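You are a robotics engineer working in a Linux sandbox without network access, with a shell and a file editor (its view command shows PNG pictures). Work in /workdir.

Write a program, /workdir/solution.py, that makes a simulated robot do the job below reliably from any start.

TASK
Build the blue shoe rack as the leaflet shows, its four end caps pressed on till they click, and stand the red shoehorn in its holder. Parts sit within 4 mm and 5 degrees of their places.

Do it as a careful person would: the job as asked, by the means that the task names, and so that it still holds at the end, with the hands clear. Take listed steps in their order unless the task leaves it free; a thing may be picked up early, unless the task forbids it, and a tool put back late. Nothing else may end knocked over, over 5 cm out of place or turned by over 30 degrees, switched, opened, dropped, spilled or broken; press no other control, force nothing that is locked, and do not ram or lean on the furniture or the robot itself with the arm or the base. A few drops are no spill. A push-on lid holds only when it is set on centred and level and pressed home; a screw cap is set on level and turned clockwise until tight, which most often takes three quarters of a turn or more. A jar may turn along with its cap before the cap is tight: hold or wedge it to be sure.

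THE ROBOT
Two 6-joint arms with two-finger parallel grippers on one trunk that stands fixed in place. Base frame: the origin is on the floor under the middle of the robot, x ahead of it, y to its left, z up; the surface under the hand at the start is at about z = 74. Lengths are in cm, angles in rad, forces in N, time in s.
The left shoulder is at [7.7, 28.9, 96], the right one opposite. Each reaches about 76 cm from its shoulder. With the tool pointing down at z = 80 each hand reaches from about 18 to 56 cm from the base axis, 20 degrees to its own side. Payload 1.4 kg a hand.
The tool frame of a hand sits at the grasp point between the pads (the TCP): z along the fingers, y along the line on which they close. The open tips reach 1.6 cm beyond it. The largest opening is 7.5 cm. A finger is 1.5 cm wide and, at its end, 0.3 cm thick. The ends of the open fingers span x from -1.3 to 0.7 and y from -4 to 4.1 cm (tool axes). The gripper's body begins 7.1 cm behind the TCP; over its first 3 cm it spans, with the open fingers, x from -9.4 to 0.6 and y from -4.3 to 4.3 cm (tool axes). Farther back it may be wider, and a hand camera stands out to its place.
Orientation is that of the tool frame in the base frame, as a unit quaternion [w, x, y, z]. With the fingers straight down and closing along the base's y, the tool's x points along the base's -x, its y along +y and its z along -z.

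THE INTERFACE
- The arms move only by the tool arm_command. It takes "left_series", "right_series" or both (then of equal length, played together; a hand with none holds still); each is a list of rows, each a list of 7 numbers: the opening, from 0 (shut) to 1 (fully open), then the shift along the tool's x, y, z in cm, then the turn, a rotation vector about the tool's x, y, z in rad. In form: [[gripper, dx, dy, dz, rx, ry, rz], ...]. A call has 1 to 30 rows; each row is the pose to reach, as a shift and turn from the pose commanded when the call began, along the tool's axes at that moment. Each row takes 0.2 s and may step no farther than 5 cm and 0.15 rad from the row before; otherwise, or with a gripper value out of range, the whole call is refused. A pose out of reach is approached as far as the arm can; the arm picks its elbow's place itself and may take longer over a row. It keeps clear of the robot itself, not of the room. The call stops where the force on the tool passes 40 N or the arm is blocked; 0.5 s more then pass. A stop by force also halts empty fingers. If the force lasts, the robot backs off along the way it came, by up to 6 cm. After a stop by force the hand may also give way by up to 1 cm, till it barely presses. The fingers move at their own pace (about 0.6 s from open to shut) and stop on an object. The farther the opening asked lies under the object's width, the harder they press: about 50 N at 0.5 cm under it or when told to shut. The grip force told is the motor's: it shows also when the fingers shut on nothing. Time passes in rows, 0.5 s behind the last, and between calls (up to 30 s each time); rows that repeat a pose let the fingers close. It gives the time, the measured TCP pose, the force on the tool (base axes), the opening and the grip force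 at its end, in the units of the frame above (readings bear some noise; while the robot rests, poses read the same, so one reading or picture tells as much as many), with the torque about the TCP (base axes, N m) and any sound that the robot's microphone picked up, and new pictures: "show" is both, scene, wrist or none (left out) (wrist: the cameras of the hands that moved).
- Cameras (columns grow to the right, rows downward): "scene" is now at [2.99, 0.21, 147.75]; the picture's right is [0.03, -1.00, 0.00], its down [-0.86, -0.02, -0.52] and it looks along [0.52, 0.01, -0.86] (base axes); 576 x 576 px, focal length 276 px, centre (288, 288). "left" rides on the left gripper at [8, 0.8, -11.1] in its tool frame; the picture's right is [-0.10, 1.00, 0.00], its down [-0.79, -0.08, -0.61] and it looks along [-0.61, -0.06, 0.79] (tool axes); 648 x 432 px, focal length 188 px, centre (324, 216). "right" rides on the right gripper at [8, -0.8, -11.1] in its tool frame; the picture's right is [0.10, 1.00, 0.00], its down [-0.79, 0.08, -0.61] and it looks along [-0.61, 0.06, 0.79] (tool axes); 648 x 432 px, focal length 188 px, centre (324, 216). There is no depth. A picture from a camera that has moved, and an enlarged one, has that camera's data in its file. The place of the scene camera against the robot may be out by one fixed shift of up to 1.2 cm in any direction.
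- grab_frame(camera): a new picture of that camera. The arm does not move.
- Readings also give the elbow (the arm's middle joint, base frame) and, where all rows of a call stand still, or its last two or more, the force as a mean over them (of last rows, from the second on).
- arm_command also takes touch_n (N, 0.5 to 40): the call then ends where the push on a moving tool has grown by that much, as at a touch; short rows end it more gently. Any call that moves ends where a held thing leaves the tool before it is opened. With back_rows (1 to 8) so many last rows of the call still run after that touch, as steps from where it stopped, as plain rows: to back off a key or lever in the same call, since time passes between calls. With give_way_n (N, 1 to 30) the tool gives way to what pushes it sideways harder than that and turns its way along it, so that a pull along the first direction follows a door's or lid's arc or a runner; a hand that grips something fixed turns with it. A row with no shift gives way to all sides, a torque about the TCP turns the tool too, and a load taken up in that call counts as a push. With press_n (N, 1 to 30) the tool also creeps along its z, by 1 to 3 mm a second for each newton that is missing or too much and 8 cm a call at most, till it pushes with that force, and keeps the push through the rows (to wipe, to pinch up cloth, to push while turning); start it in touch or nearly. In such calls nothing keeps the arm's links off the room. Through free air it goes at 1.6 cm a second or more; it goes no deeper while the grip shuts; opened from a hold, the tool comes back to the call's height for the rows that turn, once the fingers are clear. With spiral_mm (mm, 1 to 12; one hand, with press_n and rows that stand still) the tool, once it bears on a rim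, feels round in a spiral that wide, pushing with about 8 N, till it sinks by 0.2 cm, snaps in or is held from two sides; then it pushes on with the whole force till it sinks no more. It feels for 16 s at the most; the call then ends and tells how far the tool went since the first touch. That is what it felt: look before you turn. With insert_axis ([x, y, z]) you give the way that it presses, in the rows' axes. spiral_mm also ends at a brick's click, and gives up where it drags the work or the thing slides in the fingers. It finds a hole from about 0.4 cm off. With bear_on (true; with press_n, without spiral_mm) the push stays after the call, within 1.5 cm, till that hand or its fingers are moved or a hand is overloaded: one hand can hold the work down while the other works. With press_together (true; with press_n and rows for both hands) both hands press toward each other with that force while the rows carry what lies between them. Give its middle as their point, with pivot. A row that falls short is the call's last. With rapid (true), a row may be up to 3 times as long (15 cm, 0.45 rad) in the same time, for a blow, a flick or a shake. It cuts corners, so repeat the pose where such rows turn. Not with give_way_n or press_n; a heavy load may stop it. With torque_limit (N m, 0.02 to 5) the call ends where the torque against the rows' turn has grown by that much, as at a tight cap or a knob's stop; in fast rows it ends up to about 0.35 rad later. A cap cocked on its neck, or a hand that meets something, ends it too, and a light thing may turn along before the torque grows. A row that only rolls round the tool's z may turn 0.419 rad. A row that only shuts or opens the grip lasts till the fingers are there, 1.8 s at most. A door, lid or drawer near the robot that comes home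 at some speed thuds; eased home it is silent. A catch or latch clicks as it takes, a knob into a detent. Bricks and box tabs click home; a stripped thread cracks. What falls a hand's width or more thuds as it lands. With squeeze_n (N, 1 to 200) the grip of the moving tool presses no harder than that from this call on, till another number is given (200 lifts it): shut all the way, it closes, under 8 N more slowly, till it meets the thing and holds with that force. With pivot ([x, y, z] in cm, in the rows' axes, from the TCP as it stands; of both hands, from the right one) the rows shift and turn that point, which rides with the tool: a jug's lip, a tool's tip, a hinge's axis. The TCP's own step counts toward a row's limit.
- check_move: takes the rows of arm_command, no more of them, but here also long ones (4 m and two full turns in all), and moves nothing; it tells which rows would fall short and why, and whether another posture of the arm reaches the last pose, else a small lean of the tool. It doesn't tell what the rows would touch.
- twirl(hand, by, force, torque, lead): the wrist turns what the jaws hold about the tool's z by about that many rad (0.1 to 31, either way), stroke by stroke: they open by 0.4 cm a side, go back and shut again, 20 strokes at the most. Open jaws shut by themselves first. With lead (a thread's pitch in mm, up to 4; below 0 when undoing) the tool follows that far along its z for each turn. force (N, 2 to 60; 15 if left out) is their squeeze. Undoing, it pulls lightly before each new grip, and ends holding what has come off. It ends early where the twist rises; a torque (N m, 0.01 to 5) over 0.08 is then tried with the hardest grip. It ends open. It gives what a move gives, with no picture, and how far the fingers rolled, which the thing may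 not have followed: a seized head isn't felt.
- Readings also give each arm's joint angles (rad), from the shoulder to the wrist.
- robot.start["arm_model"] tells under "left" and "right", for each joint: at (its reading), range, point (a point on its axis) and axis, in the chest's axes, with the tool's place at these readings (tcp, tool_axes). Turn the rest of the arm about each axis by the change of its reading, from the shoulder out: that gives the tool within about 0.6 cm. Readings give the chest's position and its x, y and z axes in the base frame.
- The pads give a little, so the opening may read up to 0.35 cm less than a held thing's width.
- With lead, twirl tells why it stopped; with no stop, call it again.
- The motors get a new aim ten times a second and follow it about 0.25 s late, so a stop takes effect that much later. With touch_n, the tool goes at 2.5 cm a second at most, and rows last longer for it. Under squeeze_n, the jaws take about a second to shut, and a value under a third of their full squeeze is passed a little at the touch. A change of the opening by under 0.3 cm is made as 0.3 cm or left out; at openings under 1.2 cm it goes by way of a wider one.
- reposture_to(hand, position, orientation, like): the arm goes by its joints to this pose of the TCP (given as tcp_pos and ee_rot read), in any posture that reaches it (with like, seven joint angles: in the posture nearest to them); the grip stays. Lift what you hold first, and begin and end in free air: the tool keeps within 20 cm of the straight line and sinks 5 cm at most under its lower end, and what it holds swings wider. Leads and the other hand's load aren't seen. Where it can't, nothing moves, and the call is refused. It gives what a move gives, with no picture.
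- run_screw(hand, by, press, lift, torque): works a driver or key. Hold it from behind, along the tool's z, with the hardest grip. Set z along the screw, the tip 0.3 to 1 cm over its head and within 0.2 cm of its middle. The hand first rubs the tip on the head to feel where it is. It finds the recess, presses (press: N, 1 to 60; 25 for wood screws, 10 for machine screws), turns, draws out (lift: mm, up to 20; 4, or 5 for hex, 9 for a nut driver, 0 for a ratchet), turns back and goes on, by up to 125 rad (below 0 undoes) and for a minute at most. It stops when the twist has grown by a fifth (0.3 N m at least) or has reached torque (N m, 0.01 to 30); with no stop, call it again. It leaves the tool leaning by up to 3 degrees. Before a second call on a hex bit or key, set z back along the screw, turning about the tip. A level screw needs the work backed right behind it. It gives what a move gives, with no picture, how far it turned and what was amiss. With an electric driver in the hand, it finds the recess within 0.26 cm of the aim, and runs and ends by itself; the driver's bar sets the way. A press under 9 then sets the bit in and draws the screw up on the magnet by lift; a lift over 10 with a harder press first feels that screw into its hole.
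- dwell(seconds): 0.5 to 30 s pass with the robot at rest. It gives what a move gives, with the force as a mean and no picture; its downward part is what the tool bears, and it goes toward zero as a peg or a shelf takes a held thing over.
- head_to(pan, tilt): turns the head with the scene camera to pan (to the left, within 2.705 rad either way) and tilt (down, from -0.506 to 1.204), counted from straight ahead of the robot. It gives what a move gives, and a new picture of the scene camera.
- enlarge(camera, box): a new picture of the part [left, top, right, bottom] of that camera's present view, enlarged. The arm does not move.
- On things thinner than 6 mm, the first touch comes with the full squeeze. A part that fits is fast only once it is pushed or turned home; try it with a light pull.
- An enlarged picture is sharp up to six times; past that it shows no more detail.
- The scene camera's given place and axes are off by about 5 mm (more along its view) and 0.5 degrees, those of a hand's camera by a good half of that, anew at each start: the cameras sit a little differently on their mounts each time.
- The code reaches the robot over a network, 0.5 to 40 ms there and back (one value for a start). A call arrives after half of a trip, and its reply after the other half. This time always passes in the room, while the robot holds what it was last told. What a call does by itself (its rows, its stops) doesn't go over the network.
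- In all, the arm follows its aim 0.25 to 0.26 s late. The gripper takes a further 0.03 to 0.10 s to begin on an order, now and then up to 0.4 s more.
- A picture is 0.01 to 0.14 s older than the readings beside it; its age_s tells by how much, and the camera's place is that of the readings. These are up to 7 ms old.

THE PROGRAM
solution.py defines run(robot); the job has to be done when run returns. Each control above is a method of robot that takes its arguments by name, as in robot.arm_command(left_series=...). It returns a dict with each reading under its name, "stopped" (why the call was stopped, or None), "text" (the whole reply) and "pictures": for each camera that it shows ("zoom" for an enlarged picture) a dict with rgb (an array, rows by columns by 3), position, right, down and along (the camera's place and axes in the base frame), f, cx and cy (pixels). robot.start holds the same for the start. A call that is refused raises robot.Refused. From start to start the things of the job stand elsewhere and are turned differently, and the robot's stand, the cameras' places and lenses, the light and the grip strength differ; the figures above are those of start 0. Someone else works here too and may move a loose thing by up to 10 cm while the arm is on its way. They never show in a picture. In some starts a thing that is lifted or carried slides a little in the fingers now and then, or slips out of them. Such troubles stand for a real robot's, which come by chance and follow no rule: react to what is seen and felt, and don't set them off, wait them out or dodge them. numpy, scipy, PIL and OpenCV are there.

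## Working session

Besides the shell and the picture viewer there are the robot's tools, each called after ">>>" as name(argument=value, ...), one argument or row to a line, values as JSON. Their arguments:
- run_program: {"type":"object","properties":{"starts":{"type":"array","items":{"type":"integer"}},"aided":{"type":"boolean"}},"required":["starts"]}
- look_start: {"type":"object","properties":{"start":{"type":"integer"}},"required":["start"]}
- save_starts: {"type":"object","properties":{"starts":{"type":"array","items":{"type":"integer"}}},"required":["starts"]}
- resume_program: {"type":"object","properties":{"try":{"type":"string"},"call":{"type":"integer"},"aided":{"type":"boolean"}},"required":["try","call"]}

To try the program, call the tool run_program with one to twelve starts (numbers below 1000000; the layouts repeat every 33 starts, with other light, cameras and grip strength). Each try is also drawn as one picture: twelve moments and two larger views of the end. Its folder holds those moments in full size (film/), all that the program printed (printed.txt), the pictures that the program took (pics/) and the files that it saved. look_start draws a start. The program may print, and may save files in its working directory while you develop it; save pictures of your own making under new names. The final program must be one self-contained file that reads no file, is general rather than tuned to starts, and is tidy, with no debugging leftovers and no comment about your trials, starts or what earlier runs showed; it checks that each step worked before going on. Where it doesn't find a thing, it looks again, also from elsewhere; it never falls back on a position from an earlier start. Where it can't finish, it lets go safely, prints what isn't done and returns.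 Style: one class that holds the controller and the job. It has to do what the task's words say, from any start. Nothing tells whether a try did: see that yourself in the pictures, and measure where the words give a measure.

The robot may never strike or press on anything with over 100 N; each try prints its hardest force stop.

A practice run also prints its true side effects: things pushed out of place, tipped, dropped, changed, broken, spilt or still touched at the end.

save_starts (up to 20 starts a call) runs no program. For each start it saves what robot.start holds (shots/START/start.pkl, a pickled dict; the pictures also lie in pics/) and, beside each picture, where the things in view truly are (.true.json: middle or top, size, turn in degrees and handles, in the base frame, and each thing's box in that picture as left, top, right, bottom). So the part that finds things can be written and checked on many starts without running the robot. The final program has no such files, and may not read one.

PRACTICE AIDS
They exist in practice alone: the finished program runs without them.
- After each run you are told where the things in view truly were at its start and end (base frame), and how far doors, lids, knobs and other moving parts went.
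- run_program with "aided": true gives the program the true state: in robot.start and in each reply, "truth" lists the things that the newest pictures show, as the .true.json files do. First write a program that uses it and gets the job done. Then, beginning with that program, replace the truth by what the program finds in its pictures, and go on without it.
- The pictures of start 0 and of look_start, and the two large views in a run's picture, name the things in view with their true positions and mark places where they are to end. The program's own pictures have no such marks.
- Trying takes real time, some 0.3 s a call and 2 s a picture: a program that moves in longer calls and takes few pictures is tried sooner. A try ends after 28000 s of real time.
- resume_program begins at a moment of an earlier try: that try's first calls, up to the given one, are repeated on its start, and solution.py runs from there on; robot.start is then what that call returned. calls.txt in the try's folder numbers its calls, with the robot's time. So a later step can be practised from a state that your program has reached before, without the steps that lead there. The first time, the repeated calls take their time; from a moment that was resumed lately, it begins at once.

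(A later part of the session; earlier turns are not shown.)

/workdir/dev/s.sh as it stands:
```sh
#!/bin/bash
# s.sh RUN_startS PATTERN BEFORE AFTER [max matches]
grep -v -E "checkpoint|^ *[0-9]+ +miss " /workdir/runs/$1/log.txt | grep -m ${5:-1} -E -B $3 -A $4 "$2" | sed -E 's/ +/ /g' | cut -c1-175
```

>>> run_program(
  starts=[0,1,3,5,7,11,13,14,15,16,17,18],
  aided=true,
)

```text
start 0: the program ran to its end; ended at 1590 s after 951 calls; force stops 0; side effects: none; picture: runs/021_start0/film.png
truly, at the start (base frame, cm): blue rack foot middle [46.1, 0.9, 75.8], turned -179.0 degrees; steel rail middle [42.1, 42.0, 76.0], turned -7.0 degrees; steel rail middle [41.7, 38.9, 76.0], turned -7.0 degrees; steel rail middle [41.3, 35.8, 76.0], turned -7.0 degrees; steel rail middle [40.9, 32.7, 76.0], turned -7.0 degrees; steel rail middle [40.5, 29.7, 76.0], turned -7.0 degrees; steel rail middle [40.1, 26.6, 76.0], turned -7.0 degrees; steel rail middle [39.7, 23.5, 76.0], turned -7.0 degrees; steel rail middle [39.3, 20.4, 76.0], turned -7.0 degrees; grey rack post middle [48.4, -30.4, 84.1], turned -93.0 degrees; grey rack post middle [53.1, -30.6, 84.1], turned -93.0 degrees; grey rack post middle [57.8, -30.9, 84.1], turned -93.0 degrees; grey rack post middle [62.5, -31.1, 84.1], turned -93.0 degrees; blue side frame middle [50.1, -15.8, 75.3], turned -92.0 degrees; blue side frame middle [65.4, -23.2, 75.3], turned -98.0 degrees; red shoehorn middle [43.7, -30.6, 82.1], turned -93.0 degrees
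truly, at the end (base frame, cm): blue rack foot middle [39.3, -7.3, 75.8], turned -55.0 degrees; steel rail middle [37.1, -7.7, 91.7], turned -55.0 degrees; steel rail middle [43.6, -3.1, 76.9], turned -55.0 degrees; steel rail middle [40.4, -5.5, 76.9], turned -55.0 degrees; steel rail middle [37.1, -7.6, 76.9], turned -55.0 degrees; steel rail middle [33.9, -10.0, 76.9], turned -55.0 degrees; steel rail middle [40.4, -5.5, 91.7], turned -55.0 degrees; steel rail middle [43.6, -3.2, 91.7], turned -55.0 degrees; steel rail middle [33.8, -10.0, 91.7], turned -55.0 degrees; grey rack post middle [39.0, 10.1, 84.3], turned -86.0 degrees; grey rack post middle [54.5, -11.9, 84.3], turned -113.0 degrees; grey rack post middle [23.0, -1.1, 84.3], turned -101.0 degrees; grey rack post middle [38.5, -23.2, 84.3], turned -147.0 degrees; blue side frame middle [46.4, -17.6, 91.1], turned 125.0 degrees; blue side frame middle [31.0, 4.5, 91.1], turned -55.0 degrees; red shoehorn middle [44.8, -22.0, 82.3], turned -55.0 degrees

start 1: the program ran to its end; ended at 1561 s after 930 calls; force stops 0; side effects: none; picture: runs/021_start1/film.png
truly, at the start (base frame, cm): blue rack foot middle [56.3, -7.3, 75.8], turned -89.0 degrees; steel rail middle [55.6, 38.1, 76.0], turned -8.0 degrees; steel rail middle [55.2, 35.0, 76.0], turned -8.0 degrees; steel rail middle [54.8, 31.9, 76.0], turned -8.0 degrees; steel rail middle [54.3, 28.9, 76.0], turned -8.0 degrees; steel rail middle [53.9, 25.8, 76.0], turned -8.0 degrees; steel rail middle [53.5, 22.7, 76.0], turned -8.0 degrees; steel rail middle [53.1, 19.6, 76.0], turned -8.0 degrees; steel rail middle [52.7, 16.6, 76.0], turned -8.0 degrees; grey rack post middle [48.9, -45.2, 84.1], turned -93.0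 degrees; grey rack post middle [53.5, -45.5, 84.1], turned -93.0 degrees; grey rack post middle [58.2, -45.8, 84.1], turned -93.0 degrees; grey rack post middle [62.9, -46.0, 84.1], turned -93.0 degrees; blue side frame middle [52.6, -27.0, 75.3], turned -94.0 degrees; blue side frame middle [28.1, -19.7, 75.3], turned -10.0 degrees; red shoehorn middle [44.1, -45.5, 82.1], turned -93.0 degrees
truly, at the end (base frame, cm): blue rack foot middle [39.4, -6.5, 75.8], turned -54.0 degrees; steel rail middle [37.3, -7.0, 91.7], turned -54.0 degrees; steel rail middle [40.5, -4.6, 91.7], turned -54.0 degrees; steel rail middle [40.5, -4.6, 76.9], turned -54.0 degrees; steel rail middle [37.3, -6.9, 76.9], turned -54.0 degrees; steel rail middle [43.8, -2.3, 91.7], turned -54.0 degrees; steel rail middle [34.1, -9.4, 76.9], turned -54.0 degrees; steel rail middle [43.7, -2.2, 76.9], turned -54.0 degrees; steel rail middle [33.9, -9.2, 91.7], turned -54.0 degrees; grey rack post middle [38.7, 11.0, 84.3], turned -66.0 degrees; grey rack post middle [54.7, -10.8, 84.3], turned -116.0 degrees; grey rack post middle [23.0, -0.7, 84.3], turned -101.0 degrees; grey rack post middle [38.9, -22.4, 84.3], turned -132.0 degrees; blue side frame middle [46.9, -16.6, 91.1], turned 126.0 degrees; blue side frame middle [30.8, 5.1, 91.1], turned -53.0 degrees; red shoehorn middle [45.3, -21.1, 82.3], turned -54.0 degrees

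start 3: the program ran to its end; ended at 801 s after 519 calls; force stops 0; side effects: none; picture: runs/021_start3/film.png
truly, at the start (base frame, cm): blue rack foot middle [37.3, -3.9, 75.8], turned -84.0 degrees; steel rail middle [50.1, 42.8, 76.0], turned -1.0 degrees; steel rail middle [50.1, 39.7, 76.0], turned -1.0 degrees; steel rail middle [50.0, 36.6, 76.0], turned -1.0 degrees; steel rail middle [50.0, 33.5, 76.0], turned -1.0 degrees; steel rail middle [49.9, 30.4, 76.0], turned -1.0 degrees; steel rail middle [49.9, 27.3, 76.0], turned -1.0 degrees; steel rail middle [49.9, 24.2, 76.0], turned -1.0 degrees; steel rail middle [49.8, 21.1, 76.0], turned -1.0 degrees; grey rack post middle [49.2, -29.9, 84.1], turned -101.0 degrees; grey rack post middle [53.8, -30.8, 84.1], turned -101.0 degrees; grey rack post middle [58.5, -31.7, 84.1], turned -101.0 degrees; grey rack post middle [63.1, -32.6, 84.1], turned -101.0 degrees; blue side frame middle [52.7, -23.1, 75.3], turned -89.0 degrees; blue side frame middle [58.5, -2.6, 75.3], turned -5.0 degrees; red shoehorn middle [44.5, -29.5, 82.1], turned -101.0 degrees
truly, at the end (base frame, cm): blue rack foot middle [37.3, -3.9, 75.8], turned -84.0 degrees; steel rail middle [50.1, 42.7, 76.0], turned -1.0 degrees; steel rail middle [50.1, 39.6, 76.0], turned -1.0 degrees; steel rail middle [31.2, -3.8, 76.9], turned -84.0 degrees; steel rail middle [50.0, 33.4, 76.0], turned -1.0 degrees; steel rail middle [39.2, -2.8, 76.9], turned -84.0 degrees; steel rail middle [35.2, -3.3, 76.9], turned -84.0 degrees; steel rail middle [43.1, -2.4, 76.9], turned -84.0 degrees; steel rail middle [49.8, 21.0, 76.0], turned -1.0 degrees; grey rack post middle [45.4, 11.5, 84.3], turned -69.0 degrees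; grey rack post middle [48.4, -15.3, 84.3], turned -129.0 degrees; grey rack post middle [25.9, 9.3, 84.3], turned -84.0 degrees; grey rack post middle [28.9, -17.5, 84.3], turned -69.0 degrees; blue side frame middle [29.3, -35.9, 75.3], turned -180.0 degrees; blue side frame middle [35.7, 10.4, 91.1], turned -84.0 degrees; red shoehorn middle [44.5, -29.5, 82.1], turned -101.0 degrees
Setback: the side frame is not where it was
Setback: the side frame slipped out of the fingers
Setback: no free way for the right arm
Setback: no free way for the right arm
Setback: no free way for the right arm
Setback: the side frame needs a new grip
Not finished: the side frame needs a new grip. Not done: side frames, end caps, upper rails, shoehorn.

start 5: the program ran to its end; ended at 1570 s after 965 calls; force stops 0; side effects: none; picture: runs/021_start5/film.png
truly, at the start (base frame, cm): blue rack foot middle [45.3, 4.0, 75.8], turned -164.0 degrees; steel rail middle [44.5, 46.5, 76.0], turned 16.0 degrees; steel rail middle [45.3, 43.5, 76.0], turned 16.0 degrees; steel rail middle [46.2, 40.6, 76.0], turned 16.0 degrees; steel rail middle [47.0, 37.6, 76.0], turned 16.0 degrees; steel rail middle [47.9, 34.6, 76.0], turned 16.0 degrees; steel rail middle [48.7, 31.6, 76.0], turned 16.0 degrees; steel rail middle [49.6, 28.6, 76.0], turned 16.0 degrees; steel rail middle [50.4, 25.7, 76.0], turned 16.0 degrees; grey rack post middle [47.3, -33.5, 84.1], turned -91.0 degrees; grey rack post middle [52.0, -33.6, 84.1], turned -91.0 degrees; grey rack post middle [56.7, -33.7, 84.1], turned -91.0 degrees; grey rack post middle [61.4, -33.8, 84.1], turned -91.0 degrees; blue side frame middle [41.4, -15.5, 75.3], turned 93.0 degrees; blue side frame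 middle [48.2, -20.1, 75.3], turned 92.0 degrees; red shoehorn middle [42.6, -33.9, 82.1], turned -91.0 degrees
truly, at the end (base frame, cm): blue rack foot middle [39.6, -5.3, 75.8], turned -50.0 degrees; steel rail middle [37.4, -5.7, 91.7], turned -50.0 degrees; steel rail middle [40.6, -3.3, 91.7], turned -50.0 degrees; steel rail middle [43.7, -0.8, 91.7], turned -50.0 degrees; steel rail middle [34.5, -8.6, 76.9], turned -50.0 degrees; steel rail middle [37.5, -5.9, 76.9], turned -50.0 degrees; steel rail middle [43.7, -0.8, 76.9], turned -50.0 degrees; steel rail middle [40.6, -3.3, 76.9], turned -50.0 degrees; steel rail middle [34.5, -8.6, 91.7], turned -50.0 degrees; grey rack post middle [55.2, -8.6, 84.3], turned -79.0 degrees; grey rack post middle [37.8, 12.1, 84.3], turned -65.0 degrees; grey rack post middle [40.3, -21.2, 84.3], turned -141.0 degrees; grey rack post middle [22.8, -0.6, 84.3], turned -34.0 degrees; blue side frame middle [30.3, 5.8, 91.1], turned -50.0 degrees; blue side frame middle [47.7, -14.9, 91.1], turned 130.0 degrees; red shoehorn middle [46.4, -19.5, 82.3], turned -50.0 degrees

start 7: the program ran to its end; ended at 1703 s after 983 calls; force stops 0; side effects: none; picture: runs/021_start7/film.png
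truly, at the start (base frame, cm): blue rack foot middle [43.8, 2.2, 75.8], turned -25.0 degrees; steel rail middle [53.0, 46.6, 76.0], turned 3.0 degrees; steel rail middle [53.1, 43.5, 76.0], turned 3.0 degrees; steel rail middle [53.3, 40.4, 76.0], turned 3.0 degrees; steel rail middle [53.5, 37.3, 76.0], turned 3.0 degrees; steel rail middle [53.6, 34.2, 76.0], turned 3.0 degrees; steel rail middle [53.8, 31.1, 76.0], turned 3.0 degrees; steel rail middle [53.9, 28.0, 76.0], turned 3.0 degrees; steel rail middle [54.1, 24.9, 76.0], turned 3.0 degrees; grey rack post middle [43.1, -31.1, 84.1], turned -93.0 degrees; grey rack post middle [47.8, -31.3, 84.1], turned -93.0 degrees; grey rack post middle [52.5, -31.5, 84.1], turned -93.0 degrees; grey rack post middle [57.2, -31.7, 84.1], turned -93.0 degrees; blue side frame middle [65.5, -29.5, 75.3], turned 166.0 degrees; blue side frame middle [35.5, -24.7, 75.3], turned 87.0 degrees; red shoehorn middle [38.4, -31.3, 82.1], turned -93.0 degrees
truly, at the end (base frame, cm): blue rack foot middle [39.5, -3.9, 75.8], turned -51.0 degrees; steel rail middle [34.1, -6.9, 91.7], turned -51.0 degrees; steel rail middle [40.5, -2.0, 91.7], turned -51.0 degrees; steel rail middle [43.7, 0.4, 91.7], turned -51.0 degrees; steel rail middle [37.3, -4.4, 76.9], turned -51.0 degrees; steel rail middle [34.2, -6.9, 77.0], turned -51.0 degrees; steel rail middle [40.4, -1.9, 76.9], turned -51.0 degrees; steel rail middle [43.6, 0.5, 76.9], turned -51.0 degrees; steel rail middle [37.3, -4.4, 91.7], turned -51.0 degrees; grey rack post middle [54.9, -7.5, 84.3], turned -86.0 degrees; grey rack post middle [38.0, 13.5, 84.3], turned -65.0 degrees; grey rack post middle [39.7, -19.8, 84.3], turned -130.0 degrees; grey rack post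 middle [22.8, 1.2, 84.3], turned -146.0 degrees; blue side frame middle [30.4, 7.4, 91.1], turned -51.0 degrees; blue side frame middle [47.4, -13.7, 91.1], turned 129.0 degrees; red shoehorn middle [45.9, -18.2, 82.3], turned -51.0 degrees
Setback: the side frame is not where it was

start 11: the program ran to its end; ended at 877 s after 536 calls; force stops 0; side effects: none; picture: runs/021_start11/film.png
truly, at the start (base frame, cm): blue rack foot middle [52.6, -2.8, 75.8], turned 94.0 degrees; steel rail middle [44.3, 40.2, 76.0], turned -12.0 degrees; steel rail middle [43.7, 37.2, 76.0], turned -12.0 degrees; steel rail middle [43.0, 34.2, 76.0], turned -12.0 degrees; steel rail middle [42.4, 31.1, 76.0], turned -12.0 degrees; steel rail middle [41.8, 28.1, 76.0], turned -12.0 degrees; steel rail middle [41.1, 25.1, 76.0], turned -12.0 degrees; steel rail middle [40.5, 22.0, 76.0], turned -12.0 degrees; steel rail middle [39.9, 19.0, 76.0], turned -12.0 degrees; grey rack post middle [50.6, -31.0, 84.1], turned -85.0 degrees; grey rack post middle [55.3, -30.6, 84.1], turned -85.0 degrees; grey rack post middle [60.0, -30.2, 84.1], turned -85.0 degrees; grey rack post middle [64.7, -29.9, 84.1], turned -85.0 degrees; blue side frame middle [50.8, -23.1, 75.3], turned 98.0 degrees; red shoehorn middle [46.0, -31.9, 82.1], turned -85.0 degrees; blue end cap middle [31.4, -32.1, 75.0], turned 117.0 degrees
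truly, at the end (base frame, cm): blue rack foot middle [37.8, -4.9, 75.8], turned -55.0 degrees; steel rail middle [44.3, 40.0, 76.0], turned -12.0 degrees; steel rail middle [42.1, -0.6, 76.9], turned -55.0 degrees; steel rail middle [38.9, -3.0, 76.9], turned -55.0 degrees; steel rail middle [35.7, -5.4, 76.9], turned -55.0 degrees; steel rail middle [32.4, -7.7, 76.9], turned -55.0 degrees; steel rail middle [41.1, 24.9, 76.0], turned -12.0 degrees; steel rail middle [40.5, 21.9, 76.0], turned -12.0 degrees; steel rail middle [39.8, 18.8, 76.0], turned -12.0 degrees; grey rack post middle [37.4, 12.6, 84.3], turned -55.0 degrees; grey rack post middle [53.0, -9.5, 84.3], turned -116.0 degrees; grey rack post middle [21.4, 1.2, 84.3], turned -102.0 degrees; grey rack post middle [37.0, -20.8, 84.3], turned -131.0 degrees; blue side frame middle [76.4, -32.0, 75.3], turned -173.0 degrees; blue side frame middle [29.4, 6.9, 91.1], turned -55.0 degrees; red shoehorn middle [46.0, -31.9, 82.1], turned -85.0 degrees
Setback: no side frame can be brought to its seat
Setback: no side frame can be brought to its seat
Setback: no side frame can be brought to its seat
Setback: no side frame can be brought to its seat
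Not finished: no side frame can be brought to its seat. Not done: side frames, end caps, upper rails, shoehorn.

start 13: the program ran to its end; ended at 1547 s after 945 calls; force stops 5, the hardest at 42 N; side effects: none; picture: runs/021_start13/film.png
truly, at the start (base frame, cm): blue rack foot middle [49.7, 1.1, 75.8], turned -96.0 degrees; steel rail middle [49.6, 44.2, 76.0], turned 0.0 degrees; steel rail middle [49.6, 41.1, 76.0], turned 0.0 degrees; steel rail middle [49.6, 38.0, 76.0], turned 0.0 degrees; steel rail middle [49.6, 34.9, 76.0], turned 0.0 degrees; steel rail middle [49.5, 31.8, 76.0], turned 0.0 degrees; steel rail middle [49.5, 28.7, 76.0], turned 0.0 degrees; steel rail middle [49.5, 25.6, 76.0], turned 0.0 degrees; steel rail middle [49.5, 22.5, 76.0], turned 0.0 degrees; grey rack post middle [43.5, -30.6, 84.1], turned -93.0 degrees; grey rack post middle [48.2, -30.9, 84.1], turned -93.0 degrees; grey rack post middle [52.9, -31.2, 84.1], turned -93.0 degrees; grey rack post middle [57.6, -31.4, 84.1], turned -93.0 degrees; blue side frame middle [54.2, -18.7, 75.3], turned -92.0 degrees; blue side frame middle [51.3, -23.3, 75.3], turned 91.0 degrees; red shoehorn middle [38.8, -30.8, 82.1], turned -93.0 degrees
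truly, at the end (base frame, cm): blue rack foot middle [37.6, -1.6, 75.8], turned -67.0 degrees; steel rail middle [31.7, -3.3, 91.7], turned -67.0 degrees; steel rail middle [42.7, 1.6, 91.7], turned -67.0 degrees; steel rail middle [39.1, -0.1, 91.7], turned -67.0 degrees; steel rail middle [35.5, -1.6, 76.9], turned -67.0 degrees; steel rail middle [31.8, -3.3, 77.0], turned -67.0 degrees; steel rail middle [39.1, 0.0, 76.9], turned -67.0 degrees; steel rail middle [42.8, 1.7, 76.9], turned -67.0 degrees; steel rail middle [35.4, -1.7, 91.7], turned -67.0 degrees; grey rack post middle [40.8, 15.6, 84.3], turned -52.0 degrees; grey rack post middle [51.6, -9.3, 84.3], turned -128.0 degrees; grey rack post middle [22.8, 7.8, 84.3], turned -100.0 degrees; grey rack post middle [33.6, -17.0, 84.3], turned -158.0 degrees; blue side frame middle [31.9, 11.7, 91.1], turned -66.0 degrees; blue side frame middle [42.6, -13.2, 91.1], turned 113.0 degrees; red shoehorn middle [40.0, -17.1, 82.3], turned -67.0 degrees
Setback: the end cap is not where it was
Setback: the fingers missed the end cap

start 14: the program ran to its end; ended at 1684 s after 993 calls; force stops 0; side effects: none; picture: runs/021_start14/film.png
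truly, at the start (base frame, cm): blue rack foot middle [54.4, 2.6, 75.8], turned -92.0 degrees; steel rail middle [48.2, 44.2, 76.0], turned 1.0 degrees; steel rail middle [48.3, 41.1, 76.0], turned 1.0 degrees; steel rail middle [48.3, 38.0, 76.0], turned 1.0 degrees; steel rail middle [48.3, 34.9, 76.0], turned 1.0 degrees; steel rail middle [48.4, 31.8, 76.0], turned 1.0 degrees; steel rail middle [48.4, 28.7, 76.0], turned 1.0 degrees; steel rail middle [48.4, 25.6, 76.0], turned 1.0 degrees; steel rail middle [48.5, 22.5, 76.0], turned 1.0 degrees; grey rack post middle [48.4, -34.5, 84.1], turned -85.0 degrees; grey rack post middle [53.1, -34.1, 84.1], turned -85.0 degrees; grey rack post middle [57.8, -33.8, 84.1], turned -85.0 degrees; grey rack post middle [62.5, -33.4, 84.1], turned -85.0 degrees; blue side frame middle [52.7, -18.3, 75.3], turned -89.0 degrees; blue side frame middle [35.5, -25.3, 75.3], turned -99.0 degrees; red shoehorn middle [43.8, -35.4, 82.1], turned -85.0 degrees
truly, at the end (base frame, cm): blue rack foot middle [39.9, -5.6, 75.8], turned -50.0 degrees; steel rail middle [37.8, -6.1, 91.7], turned -50.0 degrees; steel rail middle [40.9, -3.6, 91.7], turned -50.0 degrees; steel rail middle [43.9, -1.0, 91.7], turned -50.0 degrees; steel rail middle [37.6, -6.1, 76.9], turned -49.0 degrees; steel rail middle [34.8, -8.9, 76.9], turned -50.0 degrees; steel rail middle [40.8, -3.7, 77.0], turned -50.0 degrees; steel rail middle [43.9, -1.0, 76.9], turned -50.0 degrees; steel rail middle [34.8, -8.9, 91.7], turned -50.0 degrees; grey rack post middle [55.5, -8.8, 84.3], turned -82.0 degrees; grey rack post middle [38.0, 11.7, 84.3], turned -62.0 degrees; grey rack post middle [40.6, -21.5, 84.3], turned -141.0 degrees; grey rack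 post middle [23.1, -0.9, 84.3], turned -16.0 degrees; blue side frame middle [48.1, -15.2, 91.1], turned 130.0 degrees; blue side frame middle [30.5, 5.4, 91.1], turned -50.0 degrees; red shoehorn middle [46.7, -19.8, 82.3], turned -50.0 degrees
Setback: no free way for the right arm
Setback: the side frame needs a new grip

start 15: the program ran to its end; ended at 1731 s after 1032 calls; force stops 0; side effects: none; picture: runs/021_start15/film.png
truly, at the start (base frame, cm): blue rack foot middle [52.1, 12.9, 75.8], turned -86.0 degrees; steel rail middle [51.9, 55.7, 76.0], turned -3.0 degrees; steel rail middle [51.7, 52.6, 76.0], turned -3.0 degrees; steel rail middle [51.5, 49.5, 76.0], turned -3.0 degrees; steel rail middle [51.3, 46.4, 76.0], turned -3.0 degrees; steel rail middle [51.1, 43.3, 76.0], turned -3.0 degrees; steel rail middle [51.0, 40.3, 76.0], turned -3.0 degrees; steel rail middle [50.8, 37.2, 76.0], turned -3.0 degrees; steel rail middle [50.6, 34.1, 76.0], turned -3.0 degrees; grey rack post middle [51.2, -22.7, 84.1], turned -87.0 degrees; grey rack post middle [55.9, -22.5, 84.1], turned -87.0 degrees; grey rack post middle [60.6, -22.2, 84.1], turned -87.0 degrees; grey rack post middle [65.3, -21.9, 84.1], turned -87.0 degrees; blue side frame middle [29.8, 0.7, 75.3], turned -19.0 degrees; blue side frame middle [54.3, -11.5, 75.3], turned -115.0 degrees; red shoehorn middle [46.6, -23.5, 82.1], turned -87.0 degrees
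truly, at the end (base frame, cm): blue rack foot middle [38.9, -2.4, 75.8], turned -45.0 degrees; steel rail middle [39.8, -0.4, 91.7], turned -46.0 degrees; steel rail middle [42.6, 2.4, 91.8], turned -45.0 degrees; steel rail middle [33.9, -5.9, 91.7], turned -45.0 degrees; steel rail middle [36.8, -3.0, 77.0], turned -45.0 degrees; steel rail middle [34.1, -6.0, 77.0], turned -45.0 degrees; steel rail middle [42.6, 2.5, 76.9], turned -46.0 degrees; steel rail middle [39.6, -0.2, 76.9], turned -45.0 degrees; steel rail middle [36.9, -3.3, 91.7], turned -45.0 degrees; grey rack post middle [54.7, -4.5, 84.3], turned -57.0 degrees; grey rack post middle [35.8, 14.7, 84.3], turned -41.0 degrees; grey rack post middle [40.8, -18.2, 84.3], turned -138.0 degrees; grey rack post middle [21.8, 1.0, 84.3], turned -11.0 degrees; blue side frame middle [47.8, -11.4, 91.1], turned 135.0 degrees; blue side frame middle [28.8, 7.9, 91.1], turned -46.0 degrees; red shoehorn middle [46.8, -16.0, 82.3], turned -45.0 degrees

start 16: the program ran to its end; ended at 1613 s after 972 calls; force stops 0; side effects: none; picture: runs/021_start16/film.png
truly, at the start (base frame, cm): blue rack foot middle [36.8, 3.8, 75.8], turned 85.0 degrees; steel rail middle [50.4, 48.3, 76.0], turned 3.0 degrees; steel rail middle [50.6, 45.2, 76.0], turned 3.0 degrees; steel rail middle [50.7, 42.1, 76.0], turned 3.0 degrees; steel rail middle [50.9, 39.0, 76.0], turned 3.0 degrees; steel rail middle [51.0, 35.9, 76.0], turned 3.0 degrees; steel rail middle [51.1, 32.8, 76.0], turned 3.0 degrees; steel rail middle [51.3, 29.7, 76.0], turned 3.0 degrees; steel rail middle [51.4, 26.6, 76.0], turned 3.0 degrees; grey rack post middle [55.0, -32.4, 84.1], turned -79.0 degrees; grey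 rack post middle [59.6, -31.6, 84.1], turned -79.0 degrees; grey rack post middle [64.2, -30.7, 84.1], turned -79.0 degrees; grey rack post middle [68.8, -29.8, 84.1], turned -79.0 degrees; blue side frame middle [51.9, -17.3, 75.3], turned -87.0 degrees; blue side frame middle [48.6, -24.1, 75.3], turned 102.0 degrees; red shoehorn middle [50.4, -33.8, 82.1], turned -79.0 degrees
truly, at the end (base frame, cm): blue rack foot middle [40.5, -4.8, 75.8], turned -52.0 degrees; steel rail middle [35.3, -7.9, 91.7], turned -52.0 degrees; steel rail middle [41.5, -2.7, 76.9], turned -52.0 degrees; steel rail middle [35.2, -7.7, 76.9], turned -52.0 degrees; steel rail middle [41.5, -2.9, 91.7], turned -52.0 degrees; steel rail middle [44.8, -0.4, 91.7], turned -52.0 degrees; steel rail middle [38.4, -5.3, 76.9], turned -52.0 degrees; steel rail middle [44.6, -0.3, 76.9], turned -52.0 degrees; steel rail middle [38.4, -5.4, 91.7], turned -52.0 degrees; grey rack post middle [56.0, -8.7, 84.3], turned -65.0 degrees; grey rack post middle [39.3, 12.6, 84.3], turned -53.0 degrees; grey rack post middle [40.5, -20.7, 84.3], turned -130.0 degrees; grey rack post middle [23.9, 0.5, 84.3], turned 28.0 degrees; blue side frame middle [48.3, -14.7, 91.1], turned 128.0 degrees; blue side frame middle [31.6, 6.5, 91.1], turned -52.0 degrees; red shoehorn middle [46.7, -19.2, 82.3], turned -52.0 degrees
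Setback: the end cap is not where it was

start 17: the program ran to its end; ended at 1631 s after 945 calls; force stops 0; side effects: none; picture: runs/021_start17/film.png
truly, at the start (base frame, cm): blue rack foot middle [47.7, 2.0, 75.8], turned -178.0 degrees; steel rail middle [40.9, 42.8, 76.0], turned 6.0 degrees; steel rail middle [41.2, 39.7, 76.0], turned 6.0 degrees; steel rail middle [41.6, 36.6, 76.0], turned 6.0 degrees; steel rail middle [41.9, 33.5, 76.0], turned 6.0 degrees; steel rail middle [42.2, 30.4, 76.0], turned 6.0 degrees; steel rail middle [42.5, 27.3, 76.0], turned 6.0 degrees; steel rail middle [42.8, 24.3, 76.0], turned 6.0 degrees; steel rail middle [43.1, 21.2, 76.0], turned 6.0 degrees; grey rack post middle [48.3, -32.7, 84.1], turned -82.0 degrees; grey rack post middle [53.0, -32.1, 84.1], turned -82.0 degrees; grey rack post middle [57.6, -31.5, 84.1], turned -82.0 degrees; grey rack post middle [62.3, -30.8, 84.1], turned -82.0 degrees; blue side frame middle [24.0, -27.7, 75.3], turned 17.0 degrees; blue side frame middle [43.0, -20.9, 75.3], turned 124.0 degrees; red shoehorn middle [43.7, -33.9, 82.1], turned -82.0 degrees
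truly, at the end (base frame, cm): blue rack foot middle [40.6, -6.2, 75.8], turned -49.0 degrees; steel rail middle [38.5, -6.9, 91.7], turned -49.0 degrees; steel rail middle [44.5, -1.6, 91.7], turned -49.0 degrees; steel rail middle [38.5, -6.8, 76.9], turned -49.0 degrees; steel rail middle [35.5, -9.5, 76.9], turned -49.0 degrees; steel rail middle [44.5, -1.6, 76.9], turned -49.0 degrees; steel rail middle [41.5, -4.2, 76.9], turned -49.0 degrees; steel rail middle [35.3, -9.3, 91.7], turned -49.0 degrees; steel rail middle [41.5, -4.3, 91.7], turned -49.0 degrees; grey rack post middle [56.2, -9.3, 84.3], turned -80.0 degrees; grey rack post middle [38.6, 11.1, 84.3], turned -83.0 degrees; grey rack post middle [41.4, -22.2, 84.3], turned -140.0 degrees; grey rack post middle [23.7, -1.7, 84.3], turned -36.0 degrees; blue side frame middle [31.1, 4.7, 91.1], turned -49.0 degrees; blue side frame middle [48.8, -15.8, 91.1], turned 131.0 degrees; red shoehorn middle [47.5, -20.4, 82.3], turned -49.0 degrees

start 18: the program ran to its end; ended at 1592 s after 967 calls; force stops 0; side effects: none; picture: runs/021_start18/film.png
truly, at the start (base frame, cm): blue rack foot middle [43.9, 9.2, 75.8], turned -1.0 degrees; steel rail middle [46.0, 49.4, 76.0], turned 5.0 degrees; steel rail middle [46.3, 46.3, 76.0], turned 5.0 degrees; steel rail middle [46.6, 43.2, 76.0], turned 5.0 degrees; steel rail middle [46.8, 40.1, 76.0], turned 5.0 degrees; steel rail middle [47.1, 37.1, 76.0], turned 5.0 degrees; steel rail middle [47.4, 34.0, 76.0], turned 5.0 degrees; steel rail middle [47.6, 30.9, 76.0], turned 5.0 degrees; steel rail middle [47.9, 27.8, 76.0], turned 5.0 degrees; grey rack post middle [44.0, -28.2, 84.1], turned -99.0 degrees;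 grey rack post middle [48.6, -28.9, 84.1], turned -99.0 degrees; grey rack post middle [53.3, -29.7, 84.1], turned -99.0 degrees; grey rack post middle [57.9, -30.4, 84.1], turned -99.0 degrees; blue side frame middle [34.4, -11.0, 75.3], turned 83.0 degrees; blue side frame middle [43.4, -21.3, 75.3], turned 92.0 degrees; red shoehorn middle [39.3, -27.9, 82.1], turned -99.0 degrees
truly, at the end (base frame, cm): blue rack foot middle [40.1, -1.0, 75.8], turned -41.0 degrees; steel rail middle [40.7, 1.1, 91.7], turned -41.0 degrees; steel rail middle [35.3, -4.8, 91.7], turned -41.0 degrees; steel rail middle [43.3, 4.2, 91.7], turned -41.0 degrees; steel rail middle [40.7, 1.1, 76.9], turned -41.0 degrees; steel rail middle [35.5, -5.0, 76.9], turned -41.0 degrees; steel rail middle [38.1, -1.9, 76.9], turned -41.0 degrees; steel rail middle [43.3, 4.2, 76.9], turned -41.0 degrees; steel rail middle [38.1, -1.9, 91.7], turned -41.0 degrees; grey rack post middle [56.0, -1.7, 84.3], turned -85.0 degrees; grey rack post middle [35.5, 15.9, 84.3], turned -39.0 degrees; grey rack post middle [43.2, -16.6, 84.3], turned -122.0 degrees; grey rack post middle [22.7, 1.0, 84.3], turned -131.0 degrees; blue side frame middle [49.6, -9.1, 91.1], turned 139.0 degrees; blue side frame middle [29.1, 8.5, 91.1], turned -41.0 degrees; red shoehorn middle [49.0, -13.9, 82.3], turned -41.0 degrees
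```

```bash
cd /workdir && cp -r src old/src_021; grep -c "heard: snap" runs/021_*/log.txt; for s in 3 7 13 14 16; do echo "== $s"; dev/s.sh 021_start$s "!! Setback" 6 3 2; done
```

```text
runs/021_start0/log.txt:4
runs/021_start1/log.txt:4
runs/021_start11/log.txt:0
runs/021_start13/log.txt:4
runs/021_start14/log.txt:4
runs/021_start15/log.txt:4
runs/021_start16/log.txt:4
runs/021_start17/log.txt:4
runs/021_start18/log.txt:4
runs/021_start3/log.txt:0
runs/021_start5/log.txt:4
runs/021_start7/log.txt:4
== 3
 576 obs#78 OK CAP 0.88/173 moved 0.00 
 576 obs#79 OK CAP 0.94/172 moved 0.01 
 576 fit_part side frame(-13.5 0.0 15.8|180) c385
 576 pick Plan(2.9 right FRAME@(51.9 -23.1 76.1|h1 t30 l0) ->(35.5 10.4 89.9|96)) c385
 576 path right 3 to (49.4 -23.2 80.4|h1 t30 l0) gaps [2.5 0.42]
 590 obs#80 FAIL FRAME 0.55/403 moved 0.00 | FRAME err [ 9.01 -0.34 0. ]
 590 !! Setback the side frame is not where it was
 590 !! Setback the side frame is not where it was
 590 review c389
 590 path right 3 to (27.2 -30.1 111.9|h26 t43 l-14) gaps [0.04 2.5 ]
 604 obs#81 OK FOOT 0.85/1235 moved 0.00 
== 7
 763 fit_part side frame(-13.5 0.0 15.8|180) c471
 763 stopover FRAME(64.7 -29.5 74.0|-14) => 10.62 Plan(9.5 right FRAME@(64.4 -29.5 76.6|h-104 t15 l15) ->(51.0 -22.0 74.0|100))
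 763 shift Plan(9.5 right FRAME@(64.4 -29.5 76.6|h-104 t15 l15) ->(51.0 -22.0 74.0|100)) c471
 763 pick Plan(9.5 right FRAME@(64.4 -29.5 76.6|h-104 t15 l15) ->(51.0 -22.0 74.0|100)) c471
 763 path right 3 to (63.1 -29.1 81.5|h-104 t15 l15) gaps [2.31 2.5 ]
 777 obs#91 FAIL FRAME 0.10/421 moved 0.00 | FRAME err [-2.81 5.59 0. ]
 777 !! Setback the side frame is not where it was
 777 !! Setback the side frame is not where it was
 777 !! Setback the side frame is not where it was
 777 review c475
 777 path right 2 to (27.2 -30.1 111.9|h26 t43 l-14) gaps [2.5 2.5]
== 13
 301 pick Plan(8.3 right CAP@(68.9 -5.7 75.8|h30 t50 l0) ->(43.0 -38.0 74.0|0)) c202
 301 path left 2 to (27.2 30.1 111.9|h-26 t43 l14) gaps [2.5 2.5]
 317 path right 2 to (65.6 -7.6 79.0|h30 t50 l-0) gaps [2.5 2.17]
 330 obs#45 OK CAP 0.87/145 moved 0.42 
 335 settle x2 [ 0.02 -0.04 -0.09]
 335 obs#46 FAIL CAP 0.34/146 moved 0.00 
 335 !! Setback the end cap is not where it was
 335 !! Setback the end cap is not where it was
 335 !! Setback the end cap is not where it was
 335 review c211
 335 path right 2 to (27.2 -30.1 111.9|h26 t43 l-14) gaps [2.17 2.5 ]
== 14
 807 obs#98 OK FRAME 0.92/202 moved 0.14 | FRAME err [-0.15 -0.01 0. ]
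 810 settle x1 [ 0.01 0.03 -0.09]
 811 fingers 0 -> 2.55 F [-1.8 0.5 1.8]
 813 obs#99 OK FRAME 0.89/192 moved 0.04 | FRAME err [-0.09 -0.01 0.09]
 813 set_down right (25.0 -28.0 74.0|0) c508
 813 path right None to (25.0 -35.9 82.2|h-90 t10 l-0) gaps [1.49 2.5 ]
 813 !! Setback no free way for the right arm
 813 !! Setback no free way for the right arm
 813 !! Setback no free way for the right arm
 813 review c508
 813 path right 3 to (27.2 -30.1 111.9|h26 t43 l-14) gaps [1.49 2.5 ]
== 16
 996 fingers 3.0 -> 3.05 F [-0.2 -0.1 -0.7]
 998 obs#119 OK FOOT 0.93/657 CAP 0.85/626 POST 0.00/0 moved 0.03 0.24 
 998 fit_part end cap(-13.5 9.8 18.4|0) c617
 998 pick Plan(3.8 right CAP@(38.7 -36.5 76.0|h-0 t30 l0) ->(38.8 13.0 92.5|-51)) c617
 998 path right 3 to (36.2 -36.5 80.3|h-0 t30 l-0) gaps [2.5 2.5]
1011 obs#120 FAIL CAP 0.05/155 moved 0.00 
1011 !! Setback the end cap is not where it was
1011 !! Setback the end cap is not where it was
1011 review c621
1011 path right 2 to (27.2 -30.1 111.9|h26 t43 l-14) gaps [2.5 2.5]
1021 obs#121 OK FOOT 0.87/1143 moved 0.01 
```

View /workdir/runs/021_start0/film.png

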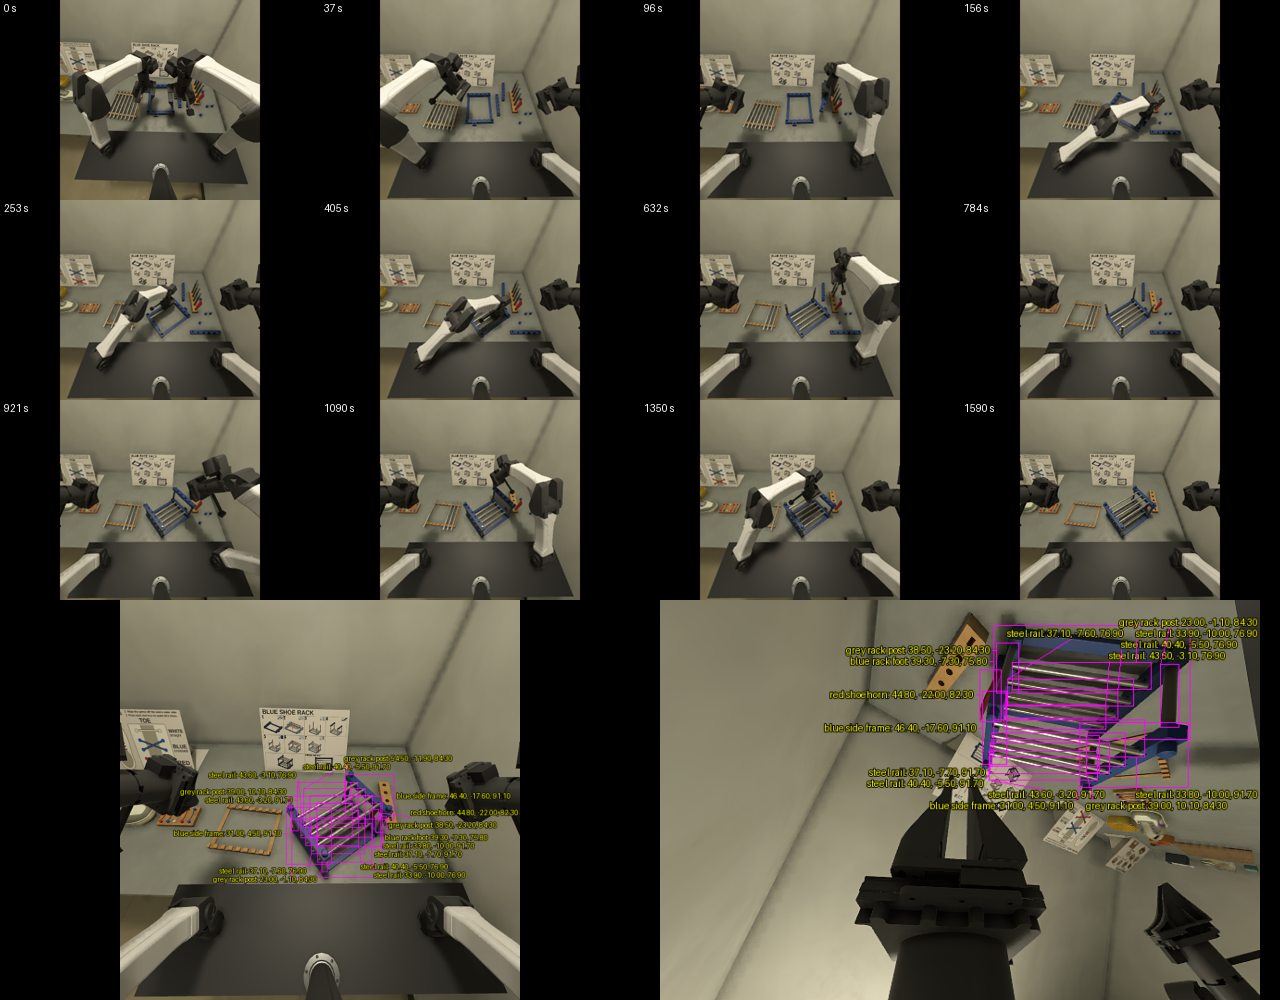

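```bash
cd /workdir && dev/s.sh 021_start3 "slipped" 12 75 | grep -v -E "obs#.*OK (CAP|TRAY|STAND|FOOT)" | uniq; echo; echo == 11; grep -E "FRAME|stopover|handiness" runs/021_start11/log.txt | grep -v "obs#" | sed -E 's/ +/ /g' | cut -c1-170 | head -30
```

```text
 604 obs#90 OK FRAME 0.81/357 moved 0.54 | FRAME err [-0.11 -0.05 0. ]
 604 find FRAME(43.2 -22.8 74.0|90) None => True
 604 fit_part side frame(-13.5 0.0 15.8|180) c403
 604 pick Plan(3.2 right FRAME@(57.4 -10.8 76.1|h85 t30 l0) ->(35.5 10.4 89.9|96)) c403
 604 path right 3 to (57.2 -13.3 80.4|h85 t30 l-0) gaps [2.5 2.3]
 621 obs#91 OK FRAME 0.99/280 moved 0.24 | FRAME err [-0.07 0.09 0. ]
 623 settle x1 [-0. 0.03 0.07]
 625 obs#92 OK FRAME 0.90/242 moved 0.06 | FRAME err [-0.05 0.07 0. ]
 628 settle x1 [-0.1 -0.04 0.04]
 629 fingers 0 -> 2.53 F [ 1.6 -0.4 4.1]
 631 lose FRAME(58.4 -2.6 79.4|174) c413
 631 cmd 7 {} at [ 58.09 -10.28 81.91] lag [-0.14 0.05 0.66] F [ 0.5 -0.3 -3.2] w 0.0 stopped in row 7 (right hand): the held thing left the tool; the commanded pose is now th
 631 !! Setback the side frame slipped out of the fingers
 631 review c413
 631 path right 3 to (27.2 -30.1 111.9|h26 t43 l-14) gaps [2.5 2.5]
 644 obs#100 OK FRAME 0.82/357 moved 0.00 | FRAME err [-0.11 -0.05 0. ]
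 644 obs#101 OK FRAME 0.99/363 moved 0.14 | FRAME err [-0.08 -0.04 0. ]
 644 find FRAME(58.7 -2.8 74.0|173) None => True
 644 fit_part side frame(-13.5 0.0 15.8|180) c426
 644 pick Plan(3.2 right FRAME@(57.7 -11.0 76.1|h83 t30 l0) ->(35.5 10.4 89.9|96)) c426
 644 path right 3 to (57.4 -13.5 80.4|h83 t30 l-0) gaps [2.5 2.12]
 659 obs#102 OK FRAME 0.98/274 moved 0.13 | FRAME err [-0.08 0.03 0. ]
 662 settle x1 [-0.17 0.04 0.07]
 664 obs#103 OK FRAME 0.90/235 moved 0.04 | FRAME err [-0.06 0.03 0. ]
 666 settle x1 [-0.02 -0.03 -0.24]
 668 fingers 0 -> 2.53 F [9.3 2.3 2.7]
 670 insert right side frame(-13.5 0.0 15.8|180) c436
 670 path right 5 to (27.3 9.6 97.8|h6 t30 l0) gaps [2.5 1.98]
 697 settle x2 [ 0.07 -0.07 0.12 0.06 0.03 0.1 ]
 700 settle x1 [0.05 0.02 0.14 0.05 0.03 0.01]
 709 LOWER side frame from [0.05 0.02 0.49 0.05 0.03 0.36] got 3.73 of 4.1 trail [0.04 0.04 0.35] F [0.7 5.6 0.1] -> [-0.8 -2. 0.9]
 709 let_go right FOOT(36.9 -2.9 74.0|-84) c466
 715 fingers 3.59 -> 3.61 F [0.7 4.1 1.4]
 717 fit_part side frame(13.5 0.0 15.8|0) c474
 717 stopover FRAME(43.2 -22.8 74.0|90) => 1.44 Plan(1.2 right FRAME@(47.2 -22.8 76.2|h0 t0 l0) ->(29.0 -36.0 74.0|180))
 717 shift Plan(1.2 right FRAME@(47.2 -22.8 76.2|h0 t0 l0) ->(29.0 -36.0 74.0|180)) c474
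 717 pick Plan(1.2 right FRAME@(47.2 -22.8 76.2|h0 t0 l0) ->(29.0 -36.0 74.0|180)) c474
 717 path right None to (47.2 -22.8 81.2|h0 t0 l0) gaps [0.97 1.25]
 717 !! Setback no free way for the right arm
 717 review c474
 717 path right 2 to (27.2 -30.1 111.9|h26 t43 l-14) gaps [0.97 2.5 ]
 734 obs#115 OK FRAME 0.83/357 moved 0.00 | FRAME err [-0.12 -0.03 0. ]
 734 fit_part side frame(13.5 0.0 15.8|0) c486
 734 stopover FRAME(43.2 -22.8 74.0|90) => 1.45 Plan(1.2 right FRAME@(47.2 -22.8 76.2|h0 t0 l0) ->(29.0 -36.0 74.0|180))
 734 shift Plan(1.2 right FRAME@(47.2 -22.8 76.2|h0 t0 l0) ->(29.0 -36.0 74.0|180)) c486
 734 pick Plan(1.2 right FRAME@(47.2 -22.8 76.2|h0 t0 l0) ->(29.0 -36.0 74.0|180)) c486
 734 path right 3 to (47.2 -22.8 81.2|h0 t0 l0) gaps [2.5 1.25]
 748 obs#116 OK FRAME 0.94/247 moved 0.06 | FRAME err [-0.11 -0.07 0. ]
 751 settle x1 [0.05 0.11 0.01]
 753 obs#117 OK FRAME 0.91/231 moved 0.06 | FRAME err [-0.12 -0.08 0. ]
 755 fingers 0 -> 2.53 F [-1.1 0.2 4.2]
 757 obs#118 OK FRAME 0.87/217 moved 0.06 | FRAME err [-0.16 0.04 0.21]
 757 set_down right (29.0 -36.0 74.0|180) c496
 757 path right None to (29.0 -32.0 82.5|h89 t2 l-2) gaps [1.27 2.5 ]
 757 !! Setback no free way for the right arm
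 757 review c496
 757 path right None to (27.2 -30.1 111.9|h26 t43 l-14) gaps [1.27 2.5 ]
 757 !! Setback no free way for the right arm
 757 review c496
 757 path right 3 to (27.2 -30.1 111.9|h26 t43 l-14) gaps [1.27 2.5 ]

== 11
 23 find FRAME(51.3 -22.2 74.0|-82) None => True
 23 find FRAME(77.0 -30.9 74.0|8) None => True
 402 handiness FRAME(50.8 -22.8 74.0|-82) => 0.01
 402 handiness FRAME(50.8 -22.8 74.0|-82) => 0.25
 402 handiness FRAME(76.5 -31.6 74.0|8) => inf
 402 handiness FRAME(76.5 -31.6 74.0|8) => inf
 402 handiness CAP(42.9 -40.1 74.0|-0) => 0.25
 402 handiness CAP(42.9 -40.1 74.0|-0) => 0.25
 402 handiness CAP(52.2 -41.0 74.0|-0) => 0.25
 402 handiness CAP(52.2 -41.0 74.0|-0) => 0.25
 402 handiness CAP(31.5 -31.7 74.0|-0) => 0.25
 402 handiness CAP(31.5 -31.7 74.0|-0) => 0.25
 402 handiness CAP(63.9 -42.6 74.0|-0) => 1.77
 402 handiness CAP(63.9 -42.6 74.0|-0) => 1.77
 729 stopover FRAME(50.8 -22.7 74.0|-82) => 1.19 Plan(0.0 right FRAME@(50.8 -22.7 76.2|h8 t0 l0) ->(25.0 -28.0 74.0|0))
 729 stopover FRAME(76.5 -31.6 74.0|7) => inf None
 729 shift Plan(0.0 right FRAME@(50.8 -22.7 76.2|h8 t0 l0) ->(25.0 -28.0 74.0|0)) c436
 729 pick Plan(0.0 right FRAME@(50.8 -22.7 76.2|h8 t0 l0) ->(25.0 -28.0 74.0|0)) c436
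 777 pick Plan(1.1 right FRAME@(25.3 -27.8 76.2|h-90 t20 l0) ->(29.5 7.3 89.8|125)) c456
 857 stopover FRAME(76.4 -31.6 74.0|7) => inf None
 874 stopover FRAME(76.4 -31.6 74.0|7) => inf None
 874 stopover FRAME(76.4 -31.6 74.0|7) => inf None
 874 stopover FRAME(76.4 -31.6 74.0|7) => inf None
```

```bash
cd /workdir && dev/s.sh 021_start13 "missed" 14 1 | uniq;  grep -E "cmd.*(force|blocked)" runs/021_*/log.txt | sed -E 's/ +/ /g' | cut -c1-260
```

```text
 976 obs#123 OK CAP 0.75/171 moved 0.96 
 976 find CAP(43.7 -37.8 74.0|-0) right => True
 976 pick Plan(1.5 right CAP@(43.7 -37.7 76.1|h-105 t10 l0) ->(22.2 7.8 92.5|-67)) c619
 976 path right 3 to (43.9 -36.8 81.0|h-105 t10 l0) gaps [2.5 2.42]
 986 obs#124 OK CAP 0.89/171 moved 0.29 | CAP err [-2.65 0.59 0.04]
 991 settle x2 [-0.04 -0.14 -0.01]
 993 obs#125 OK CAP 0.92/171 moved 0.37 | CAP err [-2.67 0.67 -0.06]
 995 cmd 10 {} at [ 45.19 -37.81 77.85] lag [ 0.02 -0.19 -1.75] F [-2.1 -0.4 17.9] w 3.8 stopped in row 7 (right hand): the force on the tool passed its limit at 42 N (the rea
 997 cmd 10 {} at [ 45.24 -37.71 77.85] lag [-0.03 -0.29 -1.74] F [-2.4 -0.5 17.8] w 3.8 stopped in row 9 (right hand): the force on the tool passed its limit at 42 N (the rea
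 999 cmd 10 {} at [ 45.27 -37.71 77.84] lag [-0.06 -0.29 -1.73] F [-1.4 -0.9 18.2] w 3.8 stopped in row 9 (right hand): the force on the tool passed its limit at 42 N (the rea
1002 cmd 10 {} at [ 45.29 -37.72 77.86] lag [-0.08 -0.28 -1.75] F [-1.9 -0.5 18. ] w 3.8 stopped in row 10 (right hand): the force on the tool passed its limit at 41 N (the re
1004 cmd 10 {} at [ 45.33 -37.69 77.86] lag [-0.12 -0.31 -1.74] F [-2.5 0.3 19. ] w 3.8 stopped in row 9 (right hand): the force on the tool passed its limit at 42 N (the read
1004 settle x5 [0.1 0.3 1.73]
1006 fingers 0 -> 0.0 F [ 0.3 -0.1 17.8]
1006 !! Setback the fingers missed the end cap
runs/021_start13/log.txt: 995 cmd 10 {} at [ 45.19 -37.81 77.85] lag [ 0.02 -0.19 -1.75] F [-2.1 -0.4 17.9] w 3.8 stopped in row 7 (right hand): the force on the tool passed its limit at 42 N (the readings are from after the stop); the commanded pose is now th
runs/021_start13/log.txt: 997 cmd 10 {} at [ 45.24 -37.71 77.85] lag [-0.03 -0.29 -1.74] F [-2.4 -0.5 17.8] w 3.8 stopped in row 9 (right hand): the force on the tool passed its limit at 42 N (the readings are from after the stop); the commanded pose is now th
runs/021_start13/log.txt: 999 cmd 10 {} at [ 45.27 -37.71 77.84] lag [-0.06 -0.29 -1.73] F [-1.4 -0.9 18.2] w 3.8 stopped in row 9 (right hand): the force on the tool passed its limit at 42 N (the readings are from after the stop); the commanded pose is now th
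runs/021_start13/log.txt:1002 cmd 10 {} at [ 45.29 -37.72 77.86] lag [-0.08 -0.28 -1.75] F [-1.9 -0.5 18. ] w 3.8 stopped in row 10 (right hand): the force on the tool passed its limit at 41 N (the readings are from after the stop); the commanded pose is now t
runs/021_start13/log.txt:1004 cmd 10 {} at [ 45.33 -37.69 77.86] lag [-0.12 -0.31 -1.74] F [-2.5 0.3 19. ] w 3.8 stopped in row 9 (right hand): the force on the tool passed its limit at 42 N (the readings are from after the stop); the commanded pose is now the
```

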